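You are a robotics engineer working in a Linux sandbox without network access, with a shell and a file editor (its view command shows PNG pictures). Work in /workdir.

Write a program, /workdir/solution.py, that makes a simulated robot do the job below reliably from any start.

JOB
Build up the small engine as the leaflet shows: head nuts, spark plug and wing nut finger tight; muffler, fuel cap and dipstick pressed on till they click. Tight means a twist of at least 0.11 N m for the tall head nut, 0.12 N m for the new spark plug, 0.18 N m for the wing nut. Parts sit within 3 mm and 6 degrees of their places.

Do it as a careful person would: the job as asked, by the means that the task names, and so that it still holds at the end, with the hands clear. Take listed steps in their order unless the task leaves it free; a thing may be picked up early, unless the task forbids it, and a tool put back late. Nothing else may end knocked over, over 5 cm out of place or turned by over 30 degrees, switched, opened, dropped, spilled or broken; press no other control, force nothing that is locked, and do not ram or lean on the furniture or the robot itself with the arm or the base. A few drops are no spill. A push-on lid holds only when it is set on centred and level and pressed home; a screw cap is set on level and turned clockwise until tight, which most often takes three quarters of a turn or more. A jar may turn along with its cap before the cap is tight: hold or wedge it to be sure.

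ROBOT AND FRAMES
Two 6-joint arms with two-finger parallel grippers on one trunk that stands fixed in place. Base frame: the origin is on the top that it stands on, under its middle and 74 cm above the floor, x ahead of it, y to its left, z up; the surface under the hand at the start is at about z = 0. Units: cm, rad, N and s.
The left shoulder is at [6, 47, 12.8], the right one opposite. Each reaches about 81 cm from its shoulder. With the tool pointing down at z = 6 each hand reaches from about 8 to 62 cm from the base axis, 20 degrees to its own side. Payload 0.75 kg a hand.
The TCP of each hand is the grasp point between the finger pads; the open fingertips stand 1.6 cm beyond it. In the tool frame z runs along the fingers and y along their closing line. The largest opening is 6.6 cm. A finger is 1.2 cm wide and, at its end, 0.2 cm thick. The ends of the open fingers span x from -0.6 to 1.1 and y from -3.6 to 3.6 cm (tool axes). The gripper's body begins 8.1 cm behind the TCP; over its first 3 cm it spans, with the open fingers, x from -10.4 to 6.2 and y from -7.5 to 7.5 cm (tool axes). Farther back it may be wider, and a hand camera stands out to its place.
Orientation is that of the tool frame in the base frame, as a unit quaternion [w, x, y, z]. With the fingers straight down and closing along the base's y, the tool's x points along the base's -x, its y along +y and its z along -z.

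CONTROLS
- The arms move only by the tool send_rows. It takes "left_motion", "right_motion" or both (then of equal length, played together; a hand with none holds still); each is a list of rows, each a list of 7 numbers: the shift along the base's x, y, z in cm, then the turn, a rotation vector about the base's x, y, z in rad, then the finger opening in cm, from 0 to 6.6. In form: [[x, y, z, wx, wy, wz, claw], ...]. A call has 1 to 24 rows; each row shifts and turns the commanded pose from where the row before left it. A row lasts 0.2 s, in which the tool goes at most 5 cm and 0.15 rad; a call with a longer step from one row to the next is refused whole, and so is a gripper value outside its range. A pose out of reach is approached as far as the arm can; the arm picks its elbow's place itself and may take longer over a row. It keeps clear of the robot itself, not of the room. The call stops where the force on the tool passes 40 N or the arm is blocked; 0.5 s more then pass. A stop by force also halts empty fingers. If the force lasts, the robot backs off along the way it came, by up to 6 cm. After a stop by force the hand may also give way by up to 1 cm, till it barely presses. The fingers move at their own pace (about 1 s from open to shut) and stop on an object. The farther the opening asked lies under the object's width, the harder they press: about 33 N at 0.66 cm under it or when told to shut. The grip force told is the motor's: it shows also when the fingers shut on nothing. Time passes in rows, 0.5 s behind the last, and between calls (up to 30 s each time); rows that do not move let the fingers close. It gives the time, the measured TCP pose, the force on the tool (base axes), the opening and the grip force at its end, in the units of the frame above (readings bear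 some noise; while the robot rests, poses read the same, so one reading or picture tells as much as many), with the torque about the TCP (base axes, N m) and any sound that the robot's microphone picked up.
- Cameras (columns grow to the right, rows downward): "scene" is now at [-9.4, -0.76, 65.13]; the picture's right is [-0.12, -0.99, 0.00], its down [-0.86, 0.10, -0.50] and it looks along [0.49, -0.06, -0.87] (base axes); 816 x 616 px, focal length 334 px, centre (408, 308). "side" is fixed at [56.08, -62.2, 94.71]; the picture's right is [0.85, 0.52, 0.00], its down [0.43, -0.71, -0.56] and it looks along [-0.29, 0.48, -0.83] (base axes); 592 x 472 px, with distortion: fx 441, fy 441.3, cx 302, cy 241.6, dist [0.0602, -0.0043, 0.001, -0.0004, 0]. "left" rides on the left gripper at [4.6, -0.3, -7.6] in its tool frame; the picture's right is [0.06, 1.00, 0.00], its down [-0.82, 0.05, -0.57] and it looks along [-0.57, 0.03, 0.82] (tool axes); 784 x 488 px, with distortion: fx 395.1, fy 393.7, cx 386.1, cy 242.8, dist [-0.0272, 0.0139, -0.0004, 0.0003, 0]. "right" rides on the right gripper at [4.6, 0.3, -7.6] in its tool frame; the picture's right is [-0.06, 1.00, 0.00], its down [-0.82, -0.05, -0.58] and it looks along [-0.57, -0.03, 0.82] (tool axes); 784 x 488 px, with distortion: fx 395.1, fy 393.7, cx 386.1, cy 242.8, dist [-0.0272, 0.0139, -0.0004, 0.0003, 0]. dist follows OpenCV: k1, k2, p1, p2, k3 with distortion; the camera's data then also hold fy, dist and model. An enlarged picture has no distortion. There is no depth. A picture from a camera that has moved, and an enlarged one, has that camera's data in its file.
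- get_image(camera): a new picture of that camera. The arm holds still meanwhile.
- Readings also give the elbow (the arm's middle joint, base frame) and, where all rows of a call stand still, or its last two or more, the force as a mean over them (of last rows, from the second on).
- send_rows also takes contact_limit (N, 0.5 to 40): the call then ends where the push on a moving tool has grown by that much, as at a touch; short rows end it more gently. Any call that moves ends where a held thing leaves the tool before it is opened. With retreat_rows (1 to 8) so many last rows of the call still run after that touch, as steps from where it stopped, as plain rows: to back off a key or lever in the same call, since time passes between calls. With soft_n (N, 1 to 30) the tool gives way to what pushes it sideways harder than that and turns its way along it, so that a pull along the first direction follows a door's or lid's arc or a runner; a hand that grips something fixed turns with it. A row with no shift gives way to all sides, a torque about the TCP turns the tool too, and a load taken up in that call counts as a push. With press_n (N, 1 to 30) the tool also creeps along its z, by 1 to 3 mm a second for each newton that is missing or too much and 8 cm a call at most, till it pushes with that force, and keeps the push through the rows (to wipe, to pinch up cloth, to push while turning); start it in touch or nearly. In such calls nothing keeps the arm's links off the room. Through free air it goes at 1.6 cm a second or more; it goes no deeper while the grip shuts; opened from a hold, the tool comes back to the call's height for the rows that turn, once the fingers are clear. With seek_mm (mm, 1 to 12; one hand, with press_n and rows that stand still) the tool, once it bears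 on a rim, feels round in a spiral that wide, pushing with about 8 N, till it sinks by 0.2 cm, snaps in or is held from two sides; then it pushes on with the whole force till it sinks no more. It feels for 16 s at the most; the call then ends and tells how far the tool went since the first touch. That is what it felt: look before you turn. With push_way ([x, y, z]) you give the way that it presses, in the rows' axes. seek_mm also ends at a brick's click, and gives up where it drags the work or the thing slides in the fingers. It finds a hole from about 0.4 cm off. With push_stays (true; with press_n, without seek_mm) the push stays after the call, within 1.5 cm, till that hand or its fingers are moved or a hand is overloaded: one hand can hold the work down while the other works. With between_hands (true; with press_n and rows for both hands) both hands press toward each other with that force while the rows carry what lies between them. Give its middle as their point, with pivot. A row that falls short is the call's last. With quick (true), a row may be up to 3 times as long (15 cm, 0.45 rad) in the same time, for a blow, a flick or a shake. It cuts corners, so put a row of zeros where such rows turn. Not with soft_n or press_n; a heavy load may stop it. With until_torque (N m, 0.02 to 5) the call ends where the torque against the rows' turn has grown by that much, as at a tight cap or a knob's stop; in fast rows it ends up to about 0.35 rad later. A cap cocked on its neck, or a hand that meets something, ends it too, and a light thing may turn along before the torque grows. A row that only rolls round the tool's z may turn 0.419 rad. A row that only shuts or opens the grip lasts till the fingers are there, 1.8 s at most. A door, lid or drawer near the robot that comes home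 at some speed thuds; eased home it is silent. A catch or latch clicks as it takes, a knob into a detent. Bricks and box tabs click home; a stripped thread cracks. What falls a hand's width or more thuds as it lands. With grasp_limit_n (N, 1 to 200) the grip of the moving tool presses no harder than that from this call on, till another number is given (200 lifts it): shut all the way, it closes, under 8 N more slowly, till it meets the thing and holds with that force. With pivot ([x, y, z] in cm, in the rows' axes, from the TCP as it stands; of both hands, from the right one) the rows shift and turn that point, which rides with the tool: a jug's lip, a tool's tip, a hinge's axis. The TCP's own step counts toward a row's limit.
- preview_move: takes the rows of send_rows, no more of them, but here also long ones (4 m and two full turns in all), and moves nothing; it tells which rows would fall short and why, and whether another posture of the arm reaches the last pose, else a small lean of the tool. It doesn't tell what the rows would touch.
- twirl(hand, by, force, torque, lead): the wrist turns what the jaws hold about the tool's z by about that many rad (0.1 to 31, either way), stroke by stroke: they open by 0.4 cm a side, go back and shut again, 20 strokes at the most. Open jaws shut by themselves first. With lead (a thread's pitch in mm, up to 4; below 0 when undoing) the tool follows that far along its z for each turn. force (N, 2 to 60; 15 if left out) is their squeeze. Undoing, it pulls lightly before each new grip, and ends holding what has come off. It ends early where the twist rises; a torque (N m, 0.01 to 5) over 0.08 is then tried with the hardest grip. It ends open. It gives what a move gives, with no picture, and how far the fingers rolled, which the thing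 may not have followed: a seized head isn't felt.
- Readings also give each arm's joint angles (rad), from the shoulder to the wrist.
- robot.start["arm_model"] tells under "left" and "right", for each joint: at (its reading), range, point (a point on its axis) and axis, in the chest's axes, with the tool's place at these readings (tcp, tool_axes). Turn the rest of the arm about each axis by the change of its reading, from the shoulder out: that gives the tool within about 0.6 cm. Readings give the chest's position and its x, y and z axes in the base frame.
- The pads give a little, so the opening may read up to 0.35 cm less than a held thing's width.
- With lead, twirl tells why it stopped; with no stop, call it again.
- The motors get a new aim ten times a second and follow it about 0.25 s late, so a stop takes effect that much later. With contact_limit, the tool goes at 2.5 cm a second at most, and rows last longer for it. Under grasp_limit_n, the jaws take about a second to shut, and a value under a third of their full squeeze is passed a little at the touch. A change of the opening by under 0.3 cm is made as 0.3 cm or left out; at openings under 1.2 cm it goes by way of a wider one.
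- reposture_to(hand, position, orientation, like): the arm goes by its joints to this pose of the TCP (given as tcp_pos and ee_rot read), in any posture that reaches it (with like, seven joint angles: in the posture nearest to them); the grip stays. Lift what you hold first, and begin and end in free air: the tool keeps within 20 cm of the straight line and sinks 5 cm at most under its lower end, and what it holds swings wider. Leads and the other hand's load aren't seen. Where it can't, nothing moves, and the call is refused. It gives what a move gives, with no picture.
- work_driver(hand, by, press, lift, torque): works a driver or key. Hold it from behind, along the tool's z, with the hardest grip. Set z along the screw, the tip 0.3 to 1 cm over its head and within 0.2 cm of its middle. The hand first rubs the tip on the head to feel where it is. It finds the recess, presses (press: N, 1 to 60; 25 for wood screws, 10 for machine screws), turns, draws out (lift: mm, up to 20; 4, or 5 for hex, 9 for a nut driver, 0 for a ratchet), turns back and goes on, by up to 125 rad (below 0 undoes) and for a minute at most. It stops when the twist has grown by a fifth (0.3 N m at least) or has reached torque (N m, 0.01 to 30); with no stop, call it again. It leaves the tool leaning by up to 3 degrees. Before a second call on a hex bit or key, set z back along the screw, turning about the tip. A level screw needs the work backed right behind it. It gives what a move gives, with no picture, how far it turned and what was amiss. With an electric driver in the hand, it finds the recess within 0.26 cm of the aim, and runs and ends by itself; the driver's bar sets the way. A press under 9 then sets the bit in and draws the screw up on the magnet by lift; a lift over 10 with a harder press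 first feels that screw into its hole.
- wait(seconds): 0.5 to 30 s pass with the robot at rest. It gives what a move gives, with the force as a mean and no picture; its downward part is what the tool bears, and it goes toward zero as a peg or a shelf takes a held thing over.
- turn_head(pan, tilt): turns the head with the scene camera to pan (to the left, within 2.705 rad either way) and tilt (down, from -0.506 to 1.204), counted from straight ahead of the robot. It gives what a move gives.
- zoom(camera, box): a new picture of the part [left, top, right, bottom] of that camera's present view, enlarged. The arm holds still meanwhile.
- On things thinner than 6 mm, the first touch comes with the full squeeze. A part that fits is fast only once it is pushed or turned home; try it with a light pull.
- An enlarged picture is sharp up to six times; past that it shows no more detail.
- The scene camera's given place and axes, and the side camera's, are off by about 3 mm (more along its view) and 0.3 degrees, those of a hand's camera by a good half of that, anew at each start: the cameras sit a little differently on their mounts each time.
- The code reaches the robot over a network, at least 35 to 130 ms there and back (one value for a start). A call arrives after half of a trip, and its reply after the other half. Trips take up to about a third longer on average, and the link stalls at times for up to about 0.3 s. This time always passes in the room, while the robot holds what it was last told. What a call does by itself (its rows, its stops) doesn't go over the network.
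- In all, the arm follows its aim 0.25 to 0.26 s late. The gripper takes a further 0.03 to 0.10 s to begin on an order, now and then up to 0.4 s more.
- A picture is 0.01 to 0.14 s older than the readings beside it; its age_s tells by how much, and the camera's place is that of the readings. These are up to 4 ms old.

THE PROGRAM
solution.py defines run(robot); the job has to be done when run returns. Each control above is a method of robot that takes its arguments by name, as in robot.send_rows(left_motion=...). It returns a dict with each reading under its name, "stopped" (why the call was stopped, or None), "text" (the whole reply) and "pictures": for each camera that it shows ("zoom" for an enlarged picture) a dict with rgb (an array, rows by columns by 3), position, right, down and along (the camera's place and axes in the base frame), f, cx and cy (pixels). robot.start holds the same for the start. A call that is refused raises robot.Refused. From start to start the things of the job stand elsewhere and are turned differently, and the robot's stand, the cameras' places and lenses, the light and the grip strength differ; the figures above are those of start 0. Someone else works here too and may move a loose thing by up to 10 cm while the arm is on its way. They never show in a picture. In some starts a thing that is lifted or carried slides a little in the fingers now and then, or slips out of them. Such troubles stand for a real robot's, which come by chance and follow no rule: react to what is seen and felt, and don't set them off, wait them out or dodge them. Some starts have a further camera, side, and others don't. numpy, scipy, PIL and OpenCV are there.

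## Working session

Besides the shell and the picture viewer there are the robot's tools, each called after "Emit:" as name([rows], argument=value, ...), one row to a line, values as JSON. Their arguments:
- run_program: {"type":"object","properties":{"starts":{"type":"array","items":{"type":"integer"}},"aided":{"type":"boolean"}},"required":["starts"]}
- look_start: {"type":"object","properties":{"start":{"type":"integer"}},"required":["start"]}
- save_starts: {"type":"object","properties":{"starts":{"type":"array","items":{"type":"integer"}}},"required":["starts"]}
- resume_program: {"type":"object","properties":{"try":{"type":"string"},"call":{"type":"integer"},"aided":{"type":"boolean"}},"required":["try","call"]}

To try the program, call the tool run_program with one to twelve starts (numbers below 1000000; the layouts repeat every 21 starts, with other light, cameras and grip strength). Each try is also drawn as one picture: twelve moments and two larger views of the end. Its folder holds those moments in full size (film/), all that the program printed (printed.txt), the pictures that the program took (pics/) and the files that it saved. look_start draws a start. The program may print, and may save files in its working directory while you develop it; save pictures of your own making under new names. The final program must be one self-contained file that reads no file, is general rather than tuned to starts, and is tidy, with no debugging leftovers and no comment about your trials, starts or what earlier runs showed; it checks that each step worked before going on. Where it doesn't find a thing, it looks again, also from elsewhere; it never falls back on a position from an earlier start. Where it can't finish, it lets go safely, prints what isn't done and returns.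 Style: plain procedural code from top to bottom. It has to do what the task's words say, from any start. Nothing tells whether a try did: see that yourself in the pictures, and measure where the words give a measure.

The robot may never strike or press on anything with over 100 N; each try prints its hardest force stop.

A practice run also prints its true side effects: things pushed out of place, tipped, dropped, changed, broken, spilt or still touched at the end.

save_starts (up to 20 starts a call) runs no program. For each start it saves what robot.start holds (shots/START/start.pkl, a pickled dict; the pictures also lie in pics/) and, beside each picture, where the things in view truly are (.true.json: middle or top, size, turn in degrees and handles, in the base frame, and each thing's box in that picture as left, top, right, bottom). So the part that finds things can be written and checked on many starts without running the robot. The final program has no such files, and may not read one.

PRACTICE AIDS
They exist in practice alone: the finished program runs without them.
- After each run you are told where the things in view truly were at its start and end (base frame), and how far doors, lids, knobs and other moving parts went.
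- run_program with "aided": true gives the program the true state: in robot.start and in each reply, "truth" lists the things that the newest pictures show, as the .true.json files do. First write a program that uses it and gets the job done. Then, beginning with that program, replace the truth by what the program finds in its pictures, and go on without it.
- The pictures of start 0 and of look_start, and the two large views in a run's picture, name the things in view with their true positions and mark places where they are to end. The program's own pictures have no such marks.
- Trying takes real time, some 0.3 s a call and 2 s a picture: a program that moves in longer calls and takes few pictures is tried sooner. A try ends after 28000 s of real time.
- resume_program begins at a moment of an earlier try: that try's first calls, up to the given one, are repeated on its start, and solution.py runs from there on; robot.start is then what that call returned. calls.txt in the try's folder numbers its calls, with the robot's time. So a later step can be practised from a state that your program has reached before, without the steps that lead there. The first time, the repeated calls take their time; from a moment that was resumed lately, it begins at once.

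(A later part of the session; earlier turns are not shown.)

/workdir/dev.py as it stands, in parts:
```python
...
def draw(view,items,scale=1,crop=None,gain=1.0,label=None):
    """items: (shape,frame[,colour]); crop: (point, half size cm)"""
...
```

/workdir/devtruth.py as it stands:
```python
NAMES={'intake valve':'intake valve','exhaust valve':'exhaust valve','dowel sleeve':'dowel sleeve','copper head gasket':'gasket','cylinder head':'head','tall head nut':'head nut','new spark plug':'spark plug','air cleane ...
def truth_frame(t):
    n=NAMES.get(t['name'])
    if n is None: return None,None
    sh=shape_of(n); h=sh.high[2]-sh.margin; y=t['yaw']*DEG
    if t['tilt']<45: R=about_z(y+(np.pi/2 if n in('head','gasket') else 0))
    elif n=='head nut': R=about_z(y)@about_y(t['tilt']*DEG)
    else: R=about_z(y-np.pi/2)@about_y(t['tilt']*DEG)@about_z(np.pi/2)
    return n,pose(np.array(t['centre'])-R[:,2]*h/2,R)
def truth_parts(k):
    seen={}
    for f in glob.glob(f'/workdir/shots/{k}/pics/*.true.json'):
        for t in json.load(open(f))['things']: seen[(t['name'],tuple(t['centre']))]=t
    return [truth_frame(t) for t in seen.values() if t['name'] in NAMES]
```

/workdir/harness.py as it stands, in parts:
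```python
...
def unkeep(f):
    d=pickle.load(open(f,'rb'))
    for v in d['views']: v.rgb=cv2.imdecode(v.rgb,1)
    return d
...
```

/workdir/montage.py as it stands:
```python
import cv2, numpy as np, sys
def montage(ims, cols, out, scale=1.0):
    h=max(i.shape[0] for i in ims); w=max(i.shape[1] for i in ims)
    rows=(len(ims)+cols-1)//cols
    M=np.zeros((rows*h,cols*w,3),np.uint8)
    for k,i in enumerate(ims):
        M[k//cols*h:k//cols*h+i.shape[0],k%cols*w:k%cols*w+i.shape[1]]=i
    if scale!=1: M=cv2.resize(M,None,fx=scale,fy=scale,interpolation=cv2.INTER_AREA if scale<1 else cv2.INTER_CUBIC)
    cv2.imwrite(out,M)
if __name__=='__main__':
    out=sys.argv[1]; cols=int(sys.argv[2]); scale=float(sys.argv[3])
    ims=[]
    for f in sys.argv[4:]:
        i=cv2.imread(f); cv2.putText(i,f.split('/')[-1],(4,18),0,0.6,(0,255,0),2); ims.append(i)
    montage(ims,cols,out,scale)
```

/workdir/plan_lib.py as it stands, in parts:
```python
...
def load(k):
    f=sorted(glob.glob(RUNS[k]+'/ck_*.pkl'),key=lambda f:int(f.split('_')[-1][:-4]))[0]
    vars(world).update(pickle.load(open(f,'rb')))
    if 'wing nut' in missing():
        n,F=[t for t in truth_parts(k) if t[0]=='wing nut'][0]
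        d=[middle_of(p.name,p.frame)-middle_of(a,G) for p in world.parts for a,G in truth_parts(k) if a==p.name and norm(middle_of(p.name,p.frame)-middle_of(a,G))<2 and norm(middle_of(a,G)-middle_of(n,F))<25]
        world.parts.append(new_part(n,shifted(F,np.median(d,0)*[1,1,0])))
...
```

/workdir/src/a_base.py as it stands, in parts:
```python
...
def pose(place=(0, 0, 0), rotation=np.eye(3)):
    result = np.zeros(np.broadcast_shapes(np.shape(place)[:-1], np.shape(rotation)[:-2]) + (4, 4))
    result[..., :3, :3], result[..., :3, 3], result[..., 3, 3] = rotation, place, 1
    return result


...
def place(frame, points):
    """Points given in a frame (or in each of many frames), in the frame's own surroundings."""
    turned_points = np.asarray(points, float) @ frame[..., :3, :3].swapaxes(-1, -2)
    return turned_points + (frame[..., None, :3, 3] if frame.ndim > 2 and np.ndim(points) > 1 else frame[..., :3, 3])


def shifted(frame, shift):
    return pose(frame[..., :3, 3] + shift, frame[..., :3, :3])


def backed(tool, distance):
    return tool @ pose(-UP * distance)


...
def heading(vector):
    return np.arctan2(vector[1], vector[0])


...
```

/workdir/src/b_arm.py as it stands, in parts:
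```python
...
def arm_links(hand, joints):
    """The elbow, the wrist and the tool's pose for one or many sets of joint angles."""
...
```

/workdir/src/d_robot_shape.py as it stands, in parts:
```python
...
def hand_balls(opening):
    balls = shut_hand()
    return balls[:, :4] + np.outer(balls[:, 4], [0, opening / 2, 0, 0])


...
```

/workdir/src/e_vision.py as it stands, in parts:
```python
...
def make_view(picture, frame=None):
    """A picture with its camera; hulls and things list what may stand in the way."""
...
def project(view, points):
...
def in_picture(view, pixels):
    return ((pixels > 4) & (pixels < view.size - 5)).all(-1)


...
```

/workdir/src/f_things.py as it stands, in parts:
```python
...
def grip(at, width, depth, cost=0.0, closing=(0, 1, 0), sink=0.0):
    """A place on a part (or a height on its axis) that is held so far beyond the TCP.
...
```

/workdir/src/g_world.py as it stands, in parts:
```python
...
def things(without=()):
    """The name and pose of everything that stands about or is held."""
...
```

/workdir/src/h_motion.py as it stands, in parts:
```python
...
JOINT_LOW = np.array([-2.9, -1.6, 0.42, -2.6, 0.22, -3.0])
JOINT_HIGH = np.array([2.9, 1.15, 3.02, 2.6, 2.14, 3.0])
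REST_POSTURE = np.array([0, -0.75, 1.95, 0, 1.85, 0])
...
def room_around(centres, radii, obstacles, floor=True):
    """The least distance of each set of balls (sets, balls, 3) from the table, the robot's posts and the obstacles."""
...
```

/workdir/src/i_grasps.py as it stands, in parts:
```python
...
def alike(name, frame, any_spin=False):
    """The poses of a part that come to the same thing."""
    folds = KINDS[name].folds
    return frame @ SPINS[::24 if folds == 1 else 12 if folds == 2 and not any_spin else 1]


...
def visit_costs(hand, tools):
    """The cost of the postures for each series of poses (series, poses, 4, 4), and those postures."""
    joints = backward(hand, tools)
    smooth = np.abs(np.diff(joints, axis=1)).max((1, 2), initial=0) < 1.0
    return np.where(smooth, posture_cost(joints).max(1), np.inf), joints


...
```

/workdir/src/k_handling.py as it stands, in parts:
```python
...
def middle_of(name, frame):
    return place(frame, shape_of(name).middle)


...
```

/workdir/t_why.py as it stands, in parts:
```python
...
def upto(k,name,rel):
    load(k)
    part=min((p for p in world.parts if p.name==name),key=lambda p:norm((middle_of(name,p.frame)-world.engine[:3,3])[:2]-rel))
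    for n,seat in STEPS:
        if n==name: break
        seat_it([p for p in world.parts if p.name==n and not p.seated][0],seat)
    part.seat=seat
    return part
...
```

```bash
cd /workdir && python3 -c "
import pickle
s=pickle.load(open('shots/0/start.pkl','rb'))
for h in ('left','right'):
    m=s['arm_model'][h]
    print(m if not isinstance(m,dict) else {k:v for k,v in m.items()})
print(s['left_joint angles'])
"; cat plan_lib.py t_plan.py t_why.py t_hard.py; cat lg
```

```text
{'at': [1.05453, 0.3838, 0.0, 0.74473, 0.00192, 2.03436, 1.04859], 'range': [[-3.05433, 3.05433], [-1.81514, 1.22173], [0.0, 0.0], [0.03491, 3.10669], [-3.05433, 3.05433], [-1.8326, 2.19911], [-3.05433, 3.05433]], 'point': [[6.0, 47.0, -4.8], [6.0, 47.0, 0.0], [6.0, 47.0, 0.0], [14.27, 32.43, 25.59], [23.19, 16.71, 34.15], [27.65, 8.85, 38.43], [27.53, 9.04, 27.96]], 'axis': [[0.0, 0.0, -1.0], [0.8697, 0.4936, 0.0], [0.0, 0.0, 0.0], [0.8697, 0.4936, 0.0], [-0.4461, 0.786, -0.428], [0.8701, 0.4929, -0.0017], [0.012, -0.0177, 0.9998]], 'slides': [False, False, False, False, False, False, False], 'tcp': [27.42, 9.2, 18.46], 'tool_axes': [[-0.9999, 0.0059, 0.0113], [0.0061, 0.9998, 0.0176], [-0.0112, 0.0177, -0.9998]]}
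{'at': [1.05645, 0.38554, 0.0, 0.74264, 0.00157, 2.03558, 1.04982], 'range': [[-3.05433, 3.05433], [-1.81514, 1.22173], [0.0, 0.0], [0.03491, 3.10669], [-3.05433, 3.05433], [-1.8326, 2.19911], [-3.05433, 3.05433]], 'point': [[6.0, -47.0, -4.8], [6.0, -47.0, 0.0], [6.0, -47.0, 0.0], [14.27, -32.38, 25.56], [23.16, -16.64, 34.13], [27.6, -8.78, 38.41], [27.48, -8.97, 27.94]], 'axis': [[0.0, 0.0, 1.0], [-0.8706, 0.492, 0.0], [0.0, 0.0, 0.0], [-0.8706, 0.492, 0.0], [0.4446, 0.7867, 0.4284], [-0.8709, 0.4914, 0.0015], [-0.0121, -0.0184, -0.9998]], 'slides': [False, False, False, False, False, False, False], 'tcp': [27.37, -9.14, 18.44], 'tool_axes': [[-0.9999, -0.0064, 0.0114], [-0.0066, 0.9998, -0.0184], [-0.0113, -0.0184, -0.9998]]}
[1.054, 0.384, 0.0, 0.745, 0.002, 2.035, 1.049]
from dev import *
RUNS={int(d.split('start')[1]):d for d in sorted(glob.glob('/workdir/runs/02[89]_start*')+glob.glob('/workdir/runs/03[01]_start*'))}
import dev
def cb(hand,joints):
    tool=forward(hand,joints); b=place(tool,hand_balls(3.0)[:,:3]); r=norm(b[:,:2]-SHOULDER[hand][:2],axis=1)-hand_balls(3.0)[:,3]
    return r[b[:,2]<22].min()>8.5
dev.clears_base=cb
def load(k):
    f=sorted(glob.glob(RUNS[k]+'/ck_*.pkl'),key=lambda f:int(f.split('_')[-1][:-4]))[0]
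    vars(world).update(pickle.load(open(f,'rb')))
    if 'wing nut' in missing():
        n,F=[t for t in truth_parts(k) if t[0]=='wing nut'][0]
        d=[middle_of(p.name,p.frame)-middle_of(a,G) for p in world.parts for a,G in truth_parts(k) if a==p.name and norm(middle_of(p.name,p.frame)-middle_of(a,G))<2 and norm(middle_of(a,G)-middle_of(n,F))<25]
        world.parts.append(new_part(n,shifted(F,np.median(d,0)*[1,1,0])))
STEPS=[(name,seat) for name,kind in KINDS.items() for seat in kind.seats]
def seat_it(part,seat): part.seat,part.seated,part.frame=seat,True,world.engine@seat
def why(part):
    obs=things([part])
    for hand in HANDS:
        best=(-9,); n=0
        for g in grasps_of(part.name):
            P=pick_options(part,hand,g); ok=np.isfinite(P.costs); n+=ok.sum()
            if ok.any():
                r=arm_room(hand,P.joints[ok].reshape(-1,6),open_width(g),obs).reshape(ok.sum(),-1); i=r.min(1).argmax()
                if r[i].min()>best[0]: best=(r[i].min(),g,P.joints[ok][i,r[i].argmin()],r[i].argmin())
        if n:
            r,g,q,st=best; e,w,T=arm_links(hand,q); B=hand_balls(open_width(g)); rows=[]
            for o in [None]+obs:
                rr=room_around(place(T,B[:,:3])[:,None],B[:,3:],[o] if o else [],o is None); i=rr.argmin()
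                fr=room_around((w+(e-w)*np.linspace(0,.6,6)[:,None])[None],3.5,[o] if o else [],o is None)[0]
                if rr[i]<.3: rows.append((o[0] if o else 'floor/post',round(rr[i],2),B[i,:3].round(1).tolist()))
                if fr<.3: rows.append((o[0] if o else 'floor/post','forearm',round(fr,2)))
            print('     ',hand,n,'reachable; best room',round(r,2),'stage',st,'tilt',round(180-tilt(T)/DEG),'grip',g.at,g.cost,*rows)
from plan_lib import *
for k in map(int,sys.argv[1:]):
    load(k); print('start',k,'engine',world.engine[:2,3].round(1),flush=True)
    for name,seat in STEPS:
        t=time.time(); goals=goals_on_engine(name,seat); ps=[p for p in world.parts if p.name==name and not p.seated]
        plan,part=min(((plan_move(p,goals),p) for p in ps),key=lambda o:o[0].cost); part.seat=seat
        if plan.cost>4.5:
            first=plan_move(part,goals_on_table(part,goals)); m=middle_of(name,part.frame)
            print(f'  {name} at {m[:2].round(1)} rel {(m-world.engine[:3,3])[:2].round(1)} direct {plan.cost:.1f} via {first.cost:.1f} ({time.time()-t:.0f}s)',flush=True)
            if min(plan.cost,first.cost)>50: why(part)
        seat_it(part,seat)
from plan_lib import *
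def upto(k,name,rel):
    load(k)
    part=min((p for p in world.parts if p.name==name),key=lambda p:norm((middle_of(name,p.frame)-world.engine[:3,3])[:2]-rel))
    for n,seat in STEPS:
        if n==name: break
        seat_it([p for p in world.parts if p.name==n and not p.seated][0],seat)
    part.seat=seat
    return part
if __name__=='__main__':
    p=upto(9,'intake valve',(-11.6,0)); print(p.frame, tilt(p.frame)/DEG, [(a,F[:3,2:]) for a,F in truth_parts(9) if a=='intake valve'])
    p=upto(0,'pan',(17.9,3.2)); print(free_spots(p)); T=goals_on_table(p,goals_on_engine('pan',p.seat)); print(T.frames[::24,:3,3],T.costs[::24])
    p=upto(7,'pan',(17.9,3.2)); print(free_spots(p)); T=goals_on_table(p,goals_on_engine('pan',p.seat)); print(T.frames[::24,:3,3],T.costs[::24])
from t_why import *
rng=np.random.default_rng(0)
CASES=[(1,'head nut',(10.1,-2.8)),(2,'dowel sleeve',(9.4,-1.2)),(4,'head nut',(15.3,-9.8)),(9,'intake valve',(-11.6,0)),(9,'head nut',(-9.8,-2.8)),(8,'wing nut',(3.7,-12.9)),(11,'wing nut',(1.7,-12.3)),(14,'wing nut',(-9.8,-9.9)),(18,'wing nut',(-26,-37)),(14,'head nut',(-11.6,4.5)),(10,'head nut',(-1,-17)),(6,'exhaust valve',(15,-10))]
for k,name,rel in CASES:
  for early in (0,1)[:1+(name=='wing nut' and k==11)]:
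    p=upto(k,name,rel)
    if early: load(k); p=[q for q in world.parts if q.name==name][0]
    obs=things([p]); out=[]
    holds=list(KINDS[name].grips)+([grip((x,0,1.15),1.7,1.3,DEAR,UP) for x in(-1.3,1.3)] if name=='wing nut' else [])
    for askew in (0,25):
        best=(-9,)
        for hold in holds:
            A=alike(name,p.frame); close=A[:,:3,:3]@np.array(hold.closing,float); i=np.abs(close[:,2]).argmin(); at=place(p.frame,hold.at); c=close[i]
            N=3000; yaw=heading(c)+np.pi*rng.integers(0,2,N)+rng.uniform(-1,1,N)*askew*DEG
            if name=='dowel sleeve' and hold.closing is not UP: yaw=rng.uniform(0,7,N)
            elif abs(c[2])>.3: continue
            R=Rotation.from_euler('ZXY',np.c_[yaw-np.pi/2,rng.uniform(-.26,.26,N),np.pi+rng.uniform(-1.3,1.3,N)]).as_matrix()
            T=backed(pose(np.tile(at,(N,1)),R),hold.depth); w=min(hold.width+.7+(askew>0)*.3,6.6)
            for hand in HANDS:
                cost,J=visit_costs(hand,np.stack([backed(T,5),backed(T,2),T,shifted(T,UP*.5)],1)); ok=np.nonzero(cost<4)[0]
                if not len(ok): continue
                tip=place(T[ok],hand_balls(w)[:,:3])[...,2]-hand_balls(w)[:,3]; ok=ok[tip.min(1)>-.06][:400]
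                if not len(ok): continue
                J=J[ok].reshape(-1,6); e,wr,TT=arm_links(hand,J); B=hand_balls(w)
                r=np.minimum(room_around(place(TT,B[:,:3]),B[:,3],obs,False),room_around(wr[:,None]+(e-wr)[:,None]*np.linspace(0,.6,6)[:,None],3.5,obs)*2).reshape(-1,4).min(1)
                i=r.argmax()
                if r[i]>best[0]: best=(round(r[i],2),hand,hold.at.tolist(),'tilt',round(180-tilt(T[ok[i]])/DEG),'ytilt',round(np.arcsin(T[ok[i]][2,1])/DEG),'cost',round(cost[ok[i]],1),int((r>.1).sum()))
        out.append(best)
    print(k,name,*out,sep=' | ',flush=True)
#!/bin/bash
# lg RUN [from] [to]: compact log
awk -F'[][|]' -v a=${2:-37} -v b=${3:-99999} '/^\[/{on=($2>=a&&$2<=b)} on' /workdir/runs/$1/log.txt | grep -v "${SKIP:-engine \|settle \|^    \|^  File}" | sed 's/  */ /g; s/\[ /[/g; s/ \]/]/g; s/array//g; s/score //; s/True //' | cut -c1-${W:-150}
```

```bash
cd /workdir && sed -i 's/JOINT_HIGH = np.array(\[2.9, 1.15,/JOINT_HIGH = np.array([2.9, 1.19,/' src/g_world.py src/h_motion.py && grep -n "JOINT_HIGH =" src/* && time python3 t_hard.py; ls shots/1/pics
```

```text
src/h_motion.py:6:JOINT_HIGH = np.array([2.9, 1.19, 3.02, 2.6, 2.14, 3.0])
1 | head nut | (np.float64(0.01), 'right', [0.0, 0.0, 1.4], 'tilt', 47, 'ytilt', 7, 'cost', np.float64(0.2), 0) | (np.float64(0.2), 'right', [0.0, 0.0, 1.4], 'tilt', 45, 'ytilt', -1, 'cost', np.float64(0.3), 1)
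2 | dowel sleeve | (np.float64(0.24), 'left', [0.0, 0.0, 0.85], 'tilt', 36, 'ytilt', -5, 'cost', np.float64(0.8), 6) | (np.float64(0.15), 'right', [0.0, 0.0, 0.85], 'tilt', 44, 'ytilt', -5, 'cost', np.float64(0.8), 1)
4 | head nut | (np.float64(1.5), 'left', [0.0, 0.0, 1.9], 'tilt', 42, 'ytilt', -2, 'cost', np.float64(0.7), 176) | (np.float64(1.91), 'right', [0.0, 0.0, 1.9], 'tilt', 25, 'ytilt', 9, 'cost', np.float64(0.1), 74)
9 | intake valve | (np.float64(0.31), 'left', [0.0, 0.0, 1.8], 'tilt', 27, 'ytilt', 5, 'cost', np.float64(0.3), 1) | (np.float64(0.53), 'right', [0.0, 0.0, 3.7], 'tilt', 36, 'ytilt', 14, 'cost', np.float64(0.2), 25)
9 | head nut | (np.float64(0.4), 'left', [0.0, 0.0, 1.4], 'tilt', 50, 'ytilt', -7, 'cost', np.float64(0.3), 25) | (np.float64(0.76), 'left', [0.0, 0.0, 1.4], 'tilt', 31, 'ytilt', -10, 'cost', np.float64(0.2), 18)
8 | wing nut | (np.float64(1.9), 'right', [-1.3, 0.0, 1.15], 'tilt', 34, 'ytilt', 6, 'cost', np.float64(0.1), 81) | (np.float64(2.03), 'right', [-1.3, 0.0, 1.15], 'tilt', 33, 'ytilt', 4, 'cost', np.float64(0.2), 71)
11 | wing nut | (np.float64(1.15), 'right', [-1.3, 0.0, 1.15], 'tilt', 44, 'ytilt', -3, 'cost', np.float64(0.3), 56) | (np.float64(1.43), 'right', [-1.3, 0.0, 1.15], 'tilt', 50, 'ytilt', -3, 'cost', np.float64(0.4), 54)
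11 | wing nut | (np.float64(1.17), 'right', [-1.3, 0.0, 1.15], 'tilt', 44, 'ytilt', -5, 'cost', np.float64(0.3), 69) | (np.float64(1.39), 'right', [-1.3, 0.0, 1.15], 'tilt', 26, 'ytilt', -6, 'cost', np.float64(0.2), 76)
14 | wing nut | (np.float64(1.56), 'left', [-1.3, 0.0, 1.15], 'tilt', 32, 'ytilt', 4, 'cost', np.float64(0.1), 72) | (np.float64(1.96), 'right', [-1.3, 0.0, 1.15], 'tilt', 44, 'ytilt', 5, 'cost', np.float64(0.3), 50)
18 | wing nut | (np.float64(1.13), 'right', [1.3, 0.0, 1.15], 'tilt', 52, 'ytilt', -7, 'cost', np.float64(0.5), 146) | (np.float64(1.46), 'right', [1.3, 0.0, 1.15], 'tilt', 48, 'ytilt', 0, 'cost', np.float64(0.0), 116)
14 | head nut | (np.float64(2.12), 'left', [0.0, 0.0, 1.4], 'tilt', 37, 'ytilt', 0, 'cost', np.float64(0.2), 94) | (np.float64(2.03), 'left', [0.0, 0.0, 1.4], 'tilt', 37, 'ytilt', 8, 'cost', np.float64(0.1), 70)
10 | head nut | (np.float64(1.61), 'right', [0.0, 0.0, 1.4], 'tilt', 21, 'ytilt', -2, 'cost', np.float64(0.1), 72) | (np.float64(1.85), 'right', [0.0, 0.0, 1.4], 'tilt', 21, 'ytilt', -4, 'cost', np.float64(0.1), 97)
6 | exhaust valve | (np.float64(1.66), 'right', [0.0, 0.0, 3.4], 'tilt', 15, 'ytilt', -14, 'cost', np.float64(1.0), 41) | (np.float64(2.13), 'right', [0.0, 0.0, 1.8], 'tilt', 8, 'ytilt', 7, 'cost', np.float64(0.2), 74)
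000_left.json
000_left.png
000_left.true.json
000_right.json
000_right.png
000_right.true.json
000_scene.json
000_scene.png
000_scene.true.json
000_side.json
000_side.png
000_side.true.json
real	0m58.493s
user	1m38.686s
sys	0m2.748s
```

```bash
cd /workdir && cat > t_see.py <<'E'
from t_why import *
k=int(sys.argv[1]); name=sys.argv[2]; rel=tuple(map(float,sys.argv[3:5]))
p=upto(k,name,rel); print(p.frame.round(2), world.engine[:3,3])
s=pickle.load(open(f'shots/{k}/start.pkl','rb'))
ims=[]
for cam in s['pictures']:
    v=make_view(s['pictures'][cam]); m=middle_of(name,p.frame)
    if in_picture(v,project(v,m)): ims.append(draw(v,[],crop=(m,9,450),label=cam))
montage(ims,3,'v/a.png')
E
rm -f v/a.png; python3 t_see.py 1 'head nut' 10.1 -2.8; ls runs/028_start1/ov | head -50
```

```text
[[ 0.43 -0.11 -0.89 43.65]
 [-0.9  -0.05 -0.43 -4.78]
 [ 0.    0.99 -0.12  1.07]
 [ 0.    0.    0.    1.  ]] [32.24 -2.67 -0.01]
0007_01_engine.jpg
0010_02_engine.jpg
0012_03_engine.jpg
0014_04_engine.jpg
0016_05_engine.jpg
0019_06_engine.jpg
0021_07_engine.jpg
0024_08_engine.jpg
0026_09_engine.jpg
0028_10_engine.jpg
0030_11_engine.jpg
0033_12_engine.jpg
0035_13_engine.jpg
0060_14_blob.jpg
0061_15_blob.jpg
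0062_16_blob.jpg
0063_17_blob.jpg
0150_18_see_intake_valve_0.53.jpg
0152_19_see_intake_valve_0.55.jpg
0257_20_see_intake_valve_0.55.jpg
0262_21_see_intake_valve_0.54.jpg
0267_22_held_intake_valve_0.67.jpg
0275_23_see_intake_valve_0.57.jpg
0281_24_see_intake_valve_0.55.jpg
0285_25_held_intake_valve_0.75.jpg
0291_26_held_intake_valve_0.63.jpg
0291_27_held_intake_valve_0.63.jpg
0291_28_held_intake_valve_0.63.jpg
0298_29_held_intake_valve_0.65.jpg
0298_30_held_intake_valve_0.65.jpg
0298_31_held_intake_valve_0.65.jpg
0309_32_held_intake_valve_0.65.jpg
0309_33_held_intake_valve_0.65.jpg
0309_34_held_intake_valve_0.65.jpg
0322_35_set_intake_valve_0.64.jpg
0322_36_set_intake_valve_0.64.jpg
0322_37_set_intake_valve_0.64.jpg
0327_38_see_exhaust_valve_0.76.jpg
0329_39_see_exhaust_valve_0.77.jpg
0333_40_held_exhaust_valve_0.81.jpg
0338_41_held_exhaust_valve_0.73.jpg
0338_42_held_exhaust_valve_0.73.jpg
0338_43_held_exhaust_valve_0.73.jpg
0344_44_held_exhaust_valve_0.74.jpg
0344_45_held_exhaust_valve_0.74.jpg
0344_46_held_exhaust_valve_0.74.jpg
0352_47_set_exhaust_valve_0.52.jpg
0352_48_set_exhaust_valve_0.52.jpg
0352_49_set_exhaust_valve_0.52.jpg
```

View /workdir/v/a.png

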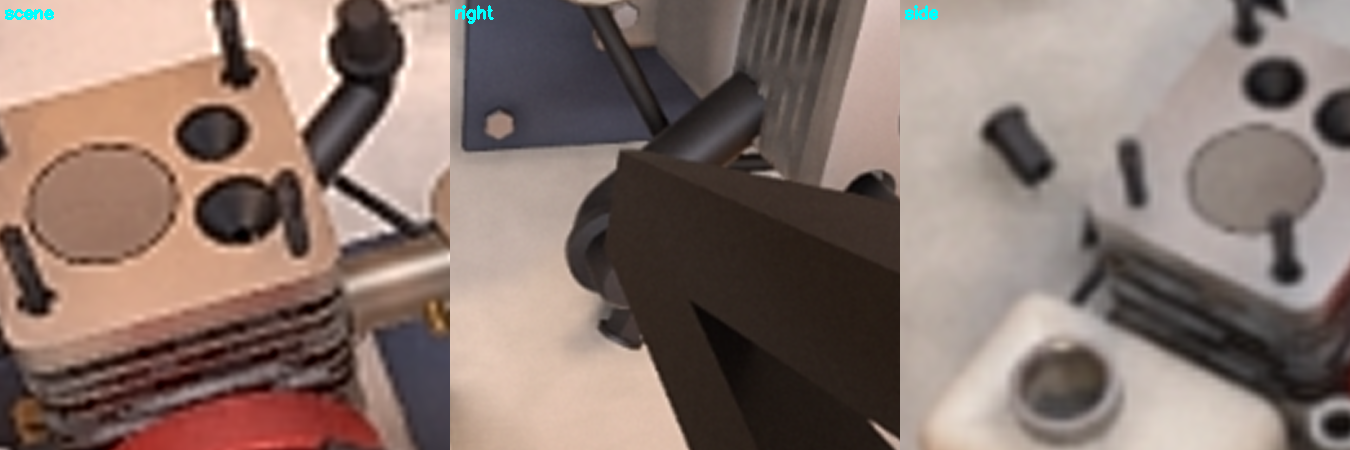

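```bash
cd /workdir && cat > t_odd.py <<'E'
from t_why import *
CASES=[(1,'head nut',(10.1,-2.8)),(2,'dowel sleeve',(9.4,-1.2)),(4,'head nut',(15.3,-9.8)),(9,'intake valve',(-11.6,0)),(9,'head nut',(-9.8,-2.8)),(11,'wing nut',(1.7,-12.3)),(18,'wing nut',(-26,-37))]
def odd(part,hand,hold,lift,obs,rng):
    frames=alike(part.name,part.frame); closings=frames[:,:3,:3]@np.array(hold.closing,float)
    level=closings[np.abs(closings[:,2]).argmin()]
    if abs(level[2])>.4: return None
    free=np.abs(closings[:,2]).max()<.1 and not KINDS[part.name].folds==2 and hold.closing is not UP
    span=np.array([np.pi if free else .4,.28,1.3,(1.45-hold.depth)/2])
    tr=rng.uniform(-1,1,(600,4)); flip=rng.integers(0,2,600)
    for it in range(4):
        a=tr*span
        R=Rotation.from_euler('ZXY',np.c_[heading(level)+np.pi*(flip-.5)+a[:,0],a[:,1],np.pi+a[:,2]]).as_matrix()
        T=pose(place(part.frame,hold.at)-R[:,:,2]*(hold.depth+span[3]+a[:,3:]),R)
        cost,J=visit_costs(hand,np.stack([backed(T,5.5),backed(T,2),T,shifted(T,UP*lift)],1))
        cost+=2*a[:,0]**2*(not free)+4*a[:,1]**2
        ok=np.isfinite(cost); room=np.full(len(T),-9.)
        if not ok.any(): return None
        w=min(hold.width+.9,6.6); e,wr,TT=arm_links(hand,J[ok].reshape(-1,6)); B=hand_balls(w)
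        C=place(TT,B[:,:3]); 
        r=np.minimum(room_around(C,B[:,3],obs,False),room_around(wr[:,None]+(e-wr)[:,None]*np.linspace(0,.6,6)[:,None],3.5,obs)*2)
        fl=(C[...,2]-B[:,3]).min(1)+.12
        r=np.where(fl<.06,np.minimum(r,fl-.06),r)
        room[ok]=r.reshape(-1,4).min(1)
        tot=cost+np.where(room>0,.25/(room.clip(0)+.15),1.67-10*room)
        o=np.argsort(tot)[:12]; best=(tot[o[0]],room[o[0]],hand,hold,T[o[0]],J[o[0]],a[o[0]])
        tr=np.repeat(tr[o],10,0); flip=np.repeat(flip[o],10); n=rng.normal(0,.25*.6**it,tr.shape)*[.3 if free else 1,1,.5,2]; n[::10]=0; tr=(tr+n).clip(-1,1)
    return best
if __name__=='__main__':
  rng=np.random.default_rng(0)
  for k,name,rel in CASES:
    p=upto(k,name,rel); obs=things([p]); t=time.time()
    holds=list(KINDS[name].grips)+([grip((x,0,1.15),1.7,1.3,DEAR,UP) for x in(-1.3,1.3)] if name=='wing nut' else [])
    for lift in (1.0,):
        out=[o for o in (odd(p,h,g,lift,obs,rng) for h in HANDS for g in holds) if o]; out.sort(key=lambda o:o[0])
        print(k,name,round(time.time()-t),'s')
        for tot,room,hand,hold,T,J,a in out[:3]:
            e,w,TT=arm_links(hand,J); B=hand_balls(hold.width+.9); C=place(TT,B[:,:3]).reshape(-1,3); rr=room_around(C[:,None],np.tile(B[:,3:],(4,1)),obs,False); i=rr.argmin()
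            print('  ',round(tot,2),'room',round(room,2),hand,hold.at,hold.width,'askew/tilt/lean',(a[:3]/DEG).round(),'q',J[2].round(1),'stage',i//len(B),'ball',B[i%len(B)].round(1),'at',(C[i]-world.engine[:3,3]).round(1))
E
python3 t_odd.py
```

```text
1 head nut 3 s
   0.92 room 0.3 right [0.  0.  1.4] 2.8 askew/tilt/lean [ 19.   0. -37.] q [ 0.6  0.9  1.   0.6  1.4 -1.9] stage 2 ball [0.3 2.  1.6 0. ] at [ 8.7 -4.2  0.6]
   1.59 room 0.15 right [0.  0.  1.9] 1.73 askew/tilt/lean [-23.  10.  16.] q [0.7 0.9 0.8 0.3 1.5 0.6] stage 2 ball [ 6.2 -1.3 -8.7  1. ] at [ 6.7 -6.2 11.9]
   2.0 room 0.09 left [0.  0.  1.9] 1.73 askew/tilt/lean [ 23.  10. -51.] q [-0.7  1.1  0.6 -0.9  1.4  1.9] stage 2 ball [-0.1 -1.5  1.6  0. ] at [ 8.4 -2.1  0.6]
2 dowel sleeve 2 s
   0.95 room 0.18 left [0.   0.   0.85] 1.2 askew/tilt/lean [-25.   3. -38.] q [-0.7  1.   0.8 -0.7  1.4  1.9] stage 2 ball [ 0.3 -1.2  1.6  0. ] at [ 8.7 -0.2  0.4]
   1.07 room 0.25 left [0.   0.   0.85] 1.2 askew/tilt/lean [118. -14.  17.] q [-0.8  0.9  0.8 -0.4  1.4 -0.8] stage 2 ball [0.6 1.2 1.6 0. ] at [ 8.7 -0.1  0.5]
   1.1 room 0.14 right [0.   0.   0.85] 1.2 askew/tilt/lean [ 68.  -8. -42.] q [ 0.7  1.   0.8  0.8  1.4 -1.9] stage 2 ball [-0.1  1.2  1.6  0. ] at [ 8.4 -1.9  0.6]
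4 head nut 2 s
   0.35 room 0.96 right [0.  0.  1.9] 1.73 askew/tilt/lean [ 11.  -2. -30.] q [ 0.7  0.7  1.3  0.4  0.8 -0.9] stage 2 ball [ 5.  -1.3 -7.2  1. ] at [ 14.7 -18.8   6. ]
   0.35 room 1.09 right [0.  0.  1.9] 1.73 askew/tilt/lean [ 13.  -0. -28.] q [ 0.7  0.7  1.2  0.4  0.8 -0.9] stage 3 ball [-2.   7.5 -8.   1. ] at [  7.3 -11.7  11.1]
   0.4 room 1.19 left [0.  0.  1.9] 1.73 askew/tilt/lean [ 2. -4. 46.] q [-0.7  1.1  0.7 -0.8  1.1 -1.6] stage 2 ball [ 2.   7.5 -8.   1. ] at [ 9.4 -2.3  8.3]
9 intake valve 6 s
   0.68 room 0.37 left [0.  0.  1.8] 0.58 askew/tilt/lean [-15.   5.  27.] q [-1.4  0.8  1.   0.3  1.6  0.6] stage 2 ball [0.8 1.3 0.7 0. ] at [-10.7  -1.9   1.6]
   0.79 room 0.45 left [0.  0.  3.7] 0.58 askew/tilt/lean [-22.   5.  38.] q [-1.5  0.9  1.   0.5  1.7  0.6] stage 2 ball [-0.2  1.3  0.7  0. ] at [-10.8  -1.    1.3]
   0.8 room 0.39 right [0.  0.  1.8] 0.58 askew/tilt/lean [-18.  -5. -26.] q [ 1.4  0.4  1.8 -0.4  0.6  0.6] stage 2 ball [-0.6 -0.9  1.6  0. ] at [-10.8  -1.6   0.7]
9 head nut 3 s
   0.56 room 0.61 left [0.  0.  1.4] 2.8 askew/tilt/lean [ 13.  -0. -28.] q [-1.4  0.6  1.5  0.6  1.1 -1.7] stage 3 ball [-0.6  2.   1.3  0. ] at [-9.3 -0.9  2.3]
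   0.57 room 0.6 right [0.  0.  1.4] 2.8 askew/tilt/lean [ 13.  -3. -28.] q [ 1.4  0.6  1.5 -0.5  1.1  1.7] stage 3 ball [-0.7  2.2  1.   0. ] at [-9.3 -0.7  2.4]
   1.06 room 0.46 left [0.  0.  1.9] 1.73 askew/tilt/lean [-23.  15.  34.] q [-1.5  0.9  1.   0.6  1.6  0.6] stage 3 ball [ 2.8  3.8 -4.6  0.3] at [-9.  -5.5  9.2]
11 wing nut 6 s
   0.32 room 1.2 right [-1.3   0.    1.15] 1.7 askew/tilt/lean [-3.  0. 28.] q [0.7 0.4 1.9 0.7 0.7 1.6] stage 2 ball [0.6 1.5 1.6 0. ] at [  3.5 -12.7   0.8]
   0.56 room 0.48 right [0.   0.   0.46] 0.92 askew/tilt/lean [-2.  2. 37.] q [0.7 0.4 2.  1.  0.7 1.3] stage 2 ball [0.3 1.1 1.6 0. ] at [  2.2 -11.9   0.8]
   2.87 room -0.06 right [0.   0.   1.25] 3.6 askew/tilt/lean [-23.  -6. -44.] q [ 0.7  0.8  1.1  0.6  1.7 -2.5] stage 2 ball [ 0.6 -2.2  1.6  0. ] at [  2.6 -10.    0.5]
18 wing nut 1 s
   0.21 room 1.13 right [1.3  0.   1.15] 1.7 askew/tilt/lean [-1. -1. 47.] q [ 2.1  0.2  2.4 -0.3  1.3 -0.2] stage 2 ball [0.6 1.5 1.6 0. ] at [-27.9 -38.1   1.1]
   0.6 room 0.48 right [0.   0.   1.25] 3.6 askew/tilt/lean [18. -0. 47.] q [1.4 0.2 2.4 0.1 1.4 0.1] stage 2 ball [ 0.6 -2.4  1.6  0. ] at [-24.2 -38.7   1.1]
   1.01 room 0.22 right [0.   0.   0.46] 0.92 askew/tilt/lean [-23.  -0.  49.] q [ 1.9  0.2  2.4 -0.1  1.4 -0.1] stage 2 ball [0.6 1.1 1.6 0. ] at [-27.5 -38.9   1.1]
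```

```bash
cd /workdir && grep -h "heard" runs/0[23]*/log.txt | sed 's/^\[[^]]*\]//' | cut -c1-160 | sort | uniq -c | sort -rn | head -20; ./lg 029_start10 1193 1400 | tail -70
```

```text
      2     ! send_rows heard=snap
      1  press 12 [0.09 0.01 1.24] w=0.0 g=20.4 F=[0.2, 1.3, 15.6] M=[0.34, 0.12, -0.01] heard=snap
      1     . {'press_n': 17, 'push_way': [0, 0, -1]} [32.78, 3.64, 18.28] [2.0, -4.5, 22.3] heard=snap
[1193|1522s] seated strainer 0.03 0.71 n 358 at [0.06 -0.16 -0.07] tilt 2.2
[1193|1522s] truth [(([0.49, 0.09, 0.07]), 14.3, 170.0, 0)]
[1193|1522s] == checkpoint done strainer
[1193|1522s] STEP fuel cap
[1193|1522s] plan fuel cap at [25.6 14.5 0.] 0.77 left lean 0 [-1. 0.3 1.9 -0. 0.9 1.1] [-1. 0.6 1. -0. 1.6 0.]
[1196|1530s] part fuel cap 0.81 n 95 off [-0.01 0.07 0.12] [-0.9 0.5 0.]
[1204|1536s] part fuel cap 0.78 n 190 off [-0.01 0.06 0.1] [-1. 0.6 0.]
[1207|1540s] fingers (0,) w=4.54 g=32.4 F=[5.0, -7.0, 0.2] M=[-0.15, -0.06, 0.07]
[1209|1542s] held fuel cap 0.78 (0.78/0.65) n 86 off [0. -0.05 0.1] [-0.5 -0.3 -0.] w=4.54
[1214|1549s] held fuel cap 0.58 (0.58/0.59) n 174 off [-0.01 0.03 -0.] [-0.2 1.9 -0.] w=4.54
[1219|1551s] held fuel cap 0.66 (0.66/0.67) n 163 off [-0.02 -0.01 -0.02] [1.4 1.1 -0.] w=4.54
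[1225|1557s] over seat [0. -0.05 0.79] w=4.54 g=33.3 F=[9.6, -14.3, 4.3] M=[0.1, 0.0, 0.0]
[1226|1558s] over seat [-0.04 -0.06 0.35] w=4.54 g=32.8 F=[1.0, -2.2, 4.7] M=[-0.02, -0.12, 0.08]
[1227|1559s] fingers (5.64,) w=5.64 g=0.1 F=[-1.6, 1.0, 1.6] M=[-0.07, -0.15, -0.07]
[1231|1561s] seated fuel cap 0.35 0.74 n 97 at [-0.05 -0.01 0.25] tilt 0.7
[1235|1563s] seated fuel cap 0.32 0.72 n 81 at [-0.03 0.03 0.28] tilt 1.0
[1236|1565s] fingers (0,) w=0.0 g=23.9 F=[-2.0, 3.8, -5.4] M=[-0.17, 0.01, 0.0]
[1244|1570s] . {'press_n': 10, 'push_way': [0, 0, -1]} [32.83, 3.61, 18.35] [4.8, -8.9, 14.3] 
[1245|1573s] ! send_rows heard=snap
[1245|1573s] . {'press_n': 17, 'push_way': [0, 0, -1]} [32.78, 3.64, 18.28] [2.0, -4.5, 22.3] heard=snap
[1250|1577s] seated fuel cap 0.32 0.68 n 87 at [-0.04 0.03 0.2] tilt 0.4
[1250|1577s] TROUBLE the fuel cap stands too high []
[1252|1585s] STEP fuel cap
[1257|1592s] seated fuel cap 0.16 0.76 n 99 at [-0.07 0.01 0.11] tilt 0.6
[1257|1592s] truth []
[1257|1592s] == checkpoint done fuel cap
[1257|1592s] STEP dipstick
[1257|1592s] plan dipstick at [44.2 -41.3 0.3] 0.50 right lean 15 [0.1 0.1 2. 0.1 0.9 -0.4] [1.3 0.4 1.2 -0.2 1.3 1.]
[1260|1600s] part dipstick 0.54 n 99 off [0.01 0.02 -0.03] [0.5 0.2 -0.]
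[1266|1604s] part dipstick 0.57 n 199 off [0.02 0.03 -0.02] [0.6 0.1 -0.]
[1272|1610s] fingers (0,) w=2.14 g=33.5 F=[-0.1, -0.3, -0.6] M=[-0.06, 0.17, -0.09]
[1274|1613s] held dipstick 0.72 (0.72/0.76) n 112 off [-0.04 -0.04 0.02] [0. -0.2 -0.] w=2.14
[1279|1622s] held dipstick 0.51 (0.51/0.51) n 268 off [0.06 0.06 -0.08] [-0.2 -0.4 0.] w=2.14
[1283|1623s] held dipstick 0.49 (0.49/0.50) n 268 off [-0.02 -0.02 0.03] [0.3 0. -0.1] w=2.14
[1291|1631s] over seat [-0.01 0.09 7.2] w=2.14 g=33.1 F=[5.7, 17.8, 5.9] M=[-0.19, -0.04, 0.05]
[1293|1637s] over seat [-0.04 -0.05 0.38] w=2.14 g=33.0 F=[1.0, 3.8, 3.7] M=[-0.17, -0.01, 0.04]
[1294|1638s] fingers (3.24,) w=3.24 g=0.1 F=[-2.3, -5.6, 0.4] M=[0.12, 0.04, 0.15]
[1298|1640s] seated dipstick None 0.31 n 254 at [-0.06 -0.02 0.15] tilt 0.2
[1302|1644s] seated dipstick 0.15 0.53 n 258 at [0.02 0.03 0.13] tilt 0.3
[1302|1644s] truth []
[1302|1644s] == checkpoint done dipstick
[1302|1644s] STEP muffler
[1302|1644s] plan muffler at [50.1 -10.6 2.1] 2.00 right lean -82 [0.8 0.8 1. -0.1 1.3 1.2] [0.3 0.5 1.6 1.3 1.7 1.]
[1306|1656s] part muffler 0.62 n 238 off [0.06 -0.08 -0.03] [-0.1 -0.2 0.3]
[1310|1659s] part muffler 0.59 n 455 off [0.07 -0.09 -0.07] [-0.1 -0.4 0.4]
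[1313|1663s] fingers (0,) w=4.08 g=32.6 F=[-2.8, -2.9, 2.9] M=[0.1, -0.09, -0.05]
[1315|1664s] held muffler 0.69 (0.69/0.67) n 175 off [0.05 0.03 -0.04] [-0. -0.1 -0.1] w=4.08
[1321|1675s] held muffler 0.55 (0.55/0.54) n 547 off [0. 0.05 -0.05] [0. 0.1 0.2] w=4.08
[1325|1676s] held muffler 0.50 (0.50/0.47) n 334 off [0.03 -0.03 -0.] [-0. 0.1 -0.1] w=4.08
[1327|1679s] over seat [-0.06 -0.03 0.97] w=4.08 g=32.9 F=[1.4, 1.0, 3.7] M=[0.06, 0.11, 0.07]
[1328|1680s] over seat [-0. 0.02 0.62] w=4.08 g=32.7 F=[0.4, 0.2, 2.6] M=[0.01, 0.17, 0.07]
[1329|1681s] fingers (5.18,) w=5.18 g=0.1 F=[-4.8, -1.7, 1.5] M=[0.05, -0.09, -0.05]
[1333|1683s] seated muffler 0.17 0.49 n 366 at [0.05 -0.02 0.21] tilt 0.9
[1333|1683s] truth []
[1333|1683s] == checkpoint done muffler
[1335|1692s] real 2347 cpu 149
```

```bash
cd /workdir && rm -f v/a.png; ls runs/029_start10/ov | grep wing | head -20; ls runs/029_start3/ov | grep wing | head -20; cat t_wing.py; cat pfit.py
```

```text
1050_65_see_wing_nut_0.62.jpg
1057_66_see_wing_nut_0.62.jpg
1062_67_held_wing_nut_0.62.jpg
1068_68_held_wing_nut_0.61.jpg
1068_69_held_wing_nut_0.61.jpg
1068_70_held_wing_nut_0.61.jpg
1073_72_held_wing_nut_0.55.jpg
1073_73_held_wing_nut_0.55.jpg
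1079_74_held_wing_nut_0.57.jpg
1079_75_held_wing_nut_0.57.jpg
1079_76_held_wing_nut_0.57.jpg
1088_77_set_wing_nut_0.53.jpg
1088_78_set_wing_nut_0.53.jpg
1088_79_set_wing_nut_0.53.jpg
1092_81_set_wing_nut_0.48.jpg
1092_82_set_wing_nut_0.48.jpg
1152_84_set_wing_nut_0.40.jpg
1152_85_set_wing_nut_0.40.jpg
1127_70_see_wing_nut_0.59.jpg
1130_71_see_wing_nut_0.51.jpg
1133_72_see_wing_nut_0.51.jpg
1138_73_held_wing_nut_0.48.jpg
1148_74_see_wing_nut_0.41.jpg
1153_75_see_wing_nut_0.35.jpg
1249_89_set_wing_nut_0.17.jpg
1249_90_set_wing_nut_0.17.jpg
1249_91_set_wing_nut_0.17.jpg
1253_92_set_wing_nut_0.16.jpg
1253_93_set_wing_nut_0.16.jpg
1253_94_set_wing_nut_0.16.jpg
1347_09_set_wing_nut_0.16.jpg
1347_10_set_wing_nut_0.16.jpg
1347_11_set_wing_nut_0.16.jpg
1351_12_set_wing_nut_0.15.jpg
1351_13_set_wing_nut_0.15.jpg
1351_14_set_wing_nut_0.15.jpg
1446_28_set_wing_nut_0.17.jpg
1446_29_set_wing_nut_0.17.jpg
from dev import *
from PIL import Image
import re
ims=[]
for run,c in (('030_start8',(35.7,-20.4,.7)),('030_start11',(33.9,-10.1,.7)),('031_start14',(22.2,-7.3,.7)),('031_start18',(5.5,-35,.8))):
    best=[]
    for f in sorted(glob.glob(f'runs/{run}/pics/*.json')):
        if 'true' in f: continue
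        try: j=json.load(open(f))
        except: continue
        g=f[:-5]+'.png'
        if not os.path.exists(g): continue
        j['rgb']=np.zeros((Image.open(g).size[1],Image.open(g).size[0],3),np.uint8)
        if 'position' not in j: continue
        v=make_view(j); p=project(v,np.array(c))
        if ((p>40)&(p<v.size-40)).all(): best.append((pixels_per_cm(v,np.array(c)),g,j))
    best.sort(key=lambda b:-b[0])
    for s,g,j in best[:5:2]:
        j['rgb']=np.array(Image.open(g).convert('RGB')); ims.append(draw(make_view(j),[],crop=(c,4,330),label=g[5:16]+g[-14:-4]))
montage(ims,6,'v/a.png')
from dev import *
from lib import tcp, CAM
def all_edges(solids,pitch,eye):
    S=[solid_edges(s,pitch) for s in solids if s.edges]; cr=np.vstack([s[0] for s in S]); fl=np.vstack([s[1] for s in S])
    return cr,fl
def edges_at(crfl,eye):
    g,real=contour(crfl[1],eye); return np.vstack([crfl[0],g]),np.r_[np.ones(len(crfl[0]),bool),real]
def refine(maker,P,names,obs,pitch,step,reaches,sig=0.3,verbose=True):
    """obs: list of dict(views=[...], frame=T0, free=freedom, a=amounts)"""
    P=dict(P); P0=dict(P)
    for reach in reaches:
        sh=build(maker(P),pitch,step,0.4); base=(sh.creases,sh.flanks); D=[]
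        for n in names:
            for e in (1e-5,-1e-5):
                Q=dict(P); Q[n]+=e; d=all_edges(maker(Q),pitch,None)
                if len(d[0])==len(base[0]) and len(d[1])==len(base[1]): break
            D.append((d,e))
        m=len(names); N=m+6*len(obs); rows=[];
        for k,o in enumerate(obs):
            T=moved(o['frame'],o['free'],o['a']); o['n']=0; sc_=[]
            for v in o['views']:
                eye=place(inverse(T),v.frame[:3,3]); E,real=edges_at(base,eye)
                idx=np.nonzero(real&(np.abs(distance_to(sh,E[:,:3]))<0.6*step)&(norm(np.cross(E[:,3:],unit(eye-E[:,:3])),axis=1)>0.25))[0]
                idx=idx[unhidden(v,place(T,E[idx,:3]))]; idx=idx[~hidden_by_shape(sh,np.eye(4),E[idx,:3],eye)]
                if len(idx)<8: continue
                pts=place(T,E[idx,:3]); s=pixels_per_cm(v,np.median(pts,0)); span=max(reach*s,1.6)
                px,nr=edge_pixels(v,T,E[idx]); off,sure=seek_edges(v,px,nr,span)
                J=np.zeros((len(idx),N)); J[:,m+6*k:m+6*k+6]=edge_rates(v,pts,nr,o['free'])
                for j,(d,e) in enumerate(D): J[:,j]=((project(v,place(T,edges_at(d,eye)[0][idx,:3]))-px)*nr).sum(1)/e
                rows.append(np.c_[J,off,sure,np.full(len(idx),span),np.full(len(idx),np.hypot(.3,.008*s)*2)]); o['n']+=len(idx)
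                sc_.append(np.mean(sure*np.exp(-.5*(off/np.hypot(.8,.025*s))**2)))
            o['score']=np.round(sc_,2)
        R=np.vstack(rows); J=R[:,:N]; off,sure,span,noise=R[:,N:].T; x=np.zeros(N)
        cur=np.r_[[P[n]-P0[n] for n in names],np.concatenate([o['a'] for o in obs])]; pr=np.r_[np.full(m,1/sig**2),np.ones(N-m)]
        for w in (.7,.5,.35,.3):
            W=sure/(1+((off-J@x)/(w*span))**2)**2/noise**2; H=np.diag(pr)+(J.T*W)@J; x=np.linalg.solve(H,(J.T*W)@off-pr*cur)
        for j,n in enumerate(names): P[n]+=x[j]
        for k,o in enumerate(obs): o['a']=o['a']+x[m+6*k:m+6*k+6]
    sd=np.sqrt(np.diag(np.linalg.inv(H)))
    if verbose: print(', '.join(f'{n}={P[n]:.3f}'+(f'(±{sd[j]:.2f})' if sd[j]>.02 else '') for j,n in enumerate(names)))
    return P
def hand_view(e):
    h=e['cam']; v=make_view(loadcam(e['f']))
    if h in('left','right'):
        T=tcp(e['r'],h); v.hulls=[hull_planes(place(T,p),0.15) for p in hand_pieces(e['r'][h+'_gripper_width'])[:4]]
    return v
def load_obs(files,name,shifts,turns,fix=None,bystander=False):
    obs=[]
    for f in files:
        d=unkeep(f); F=[q for n,q in d['things'] if n==name][0] if bystander else d['frame']
        if fix: F=fix(F)
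        for v in d['views']: v.things=[(bulk_of(n),q) for n,q in d['things'] if n!=name]
        obs.append(dict(views=d['views'],frame=F,free=freedom(middle_of(name,F),shifts,turns),a=np.zeros(6),f=f))
    return obs
def show_obs(obs,solids,half,px=330,cols=4):
    sh=build(solids,.15,.05,.3); out=[]
    for o in obs:
        T=moved(o['frame'],o['free'],o['a']); print(o['f'][-32:],o['score'],o['n'],(o['free'].twists@o['a'])[:3],T[:3,3])
        if o['n']>30: out.append(draw(o['views'][0],[(sh,T)],crop=(place(T,sh.middle),half,px),gain=1.2))
    montage(out[:cols*2],cols,'v/a.png')
```

```bash
cd /workdir && cat > t_w2.py <<'E'
from dev import *
fs=sorted(glob.glob('runs/029_start*/views/*see_wing*')+glob.glob('runs/029_start*/views/*held_wing*'))
print(fs); ims=[]
for f in fs[:10]:
    d=unkeep(f); v=d['views'][0]; m=middle_of('wing nut',d['frame'])
    ims.append(draw(v,[],crop=(m,2.6,300),gain=1.3,label=f[9:16]+f[-24:-13]))
montage(ims,5,'v/a.png')
E
python3 t_w2.py
```

```text
['runs/029_start10/views/1050_see_wing_nut.pkl', 'runs/029_start10/views/1057_see_wing_nut.pkl', 'runs/029_start10/views/1062_held_wing_nut.pkl', 'runs/029_start10/views/1068_held_wing_nut.pkl', 'runs/029_start10/views/1073_held_wing_nut.pkl', 'runs/029_start10/views/1079_held_wing_nut.pkl', 'runs/029_start3/views/1127_see_wing_nut.pkl', 'runs/029_start3/views/1130_see_wing_nut.pkl', 'runs/029_start3/views/1133_see_wing_nut.pkl', 'runs/029_start3/views/1138_held_wing_nut.pkl', 'runs/029_start3/views/1148_see_wing_nut.pkl', 'runs/029_start3/views/1153_see_wing_nut.pkl']
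```

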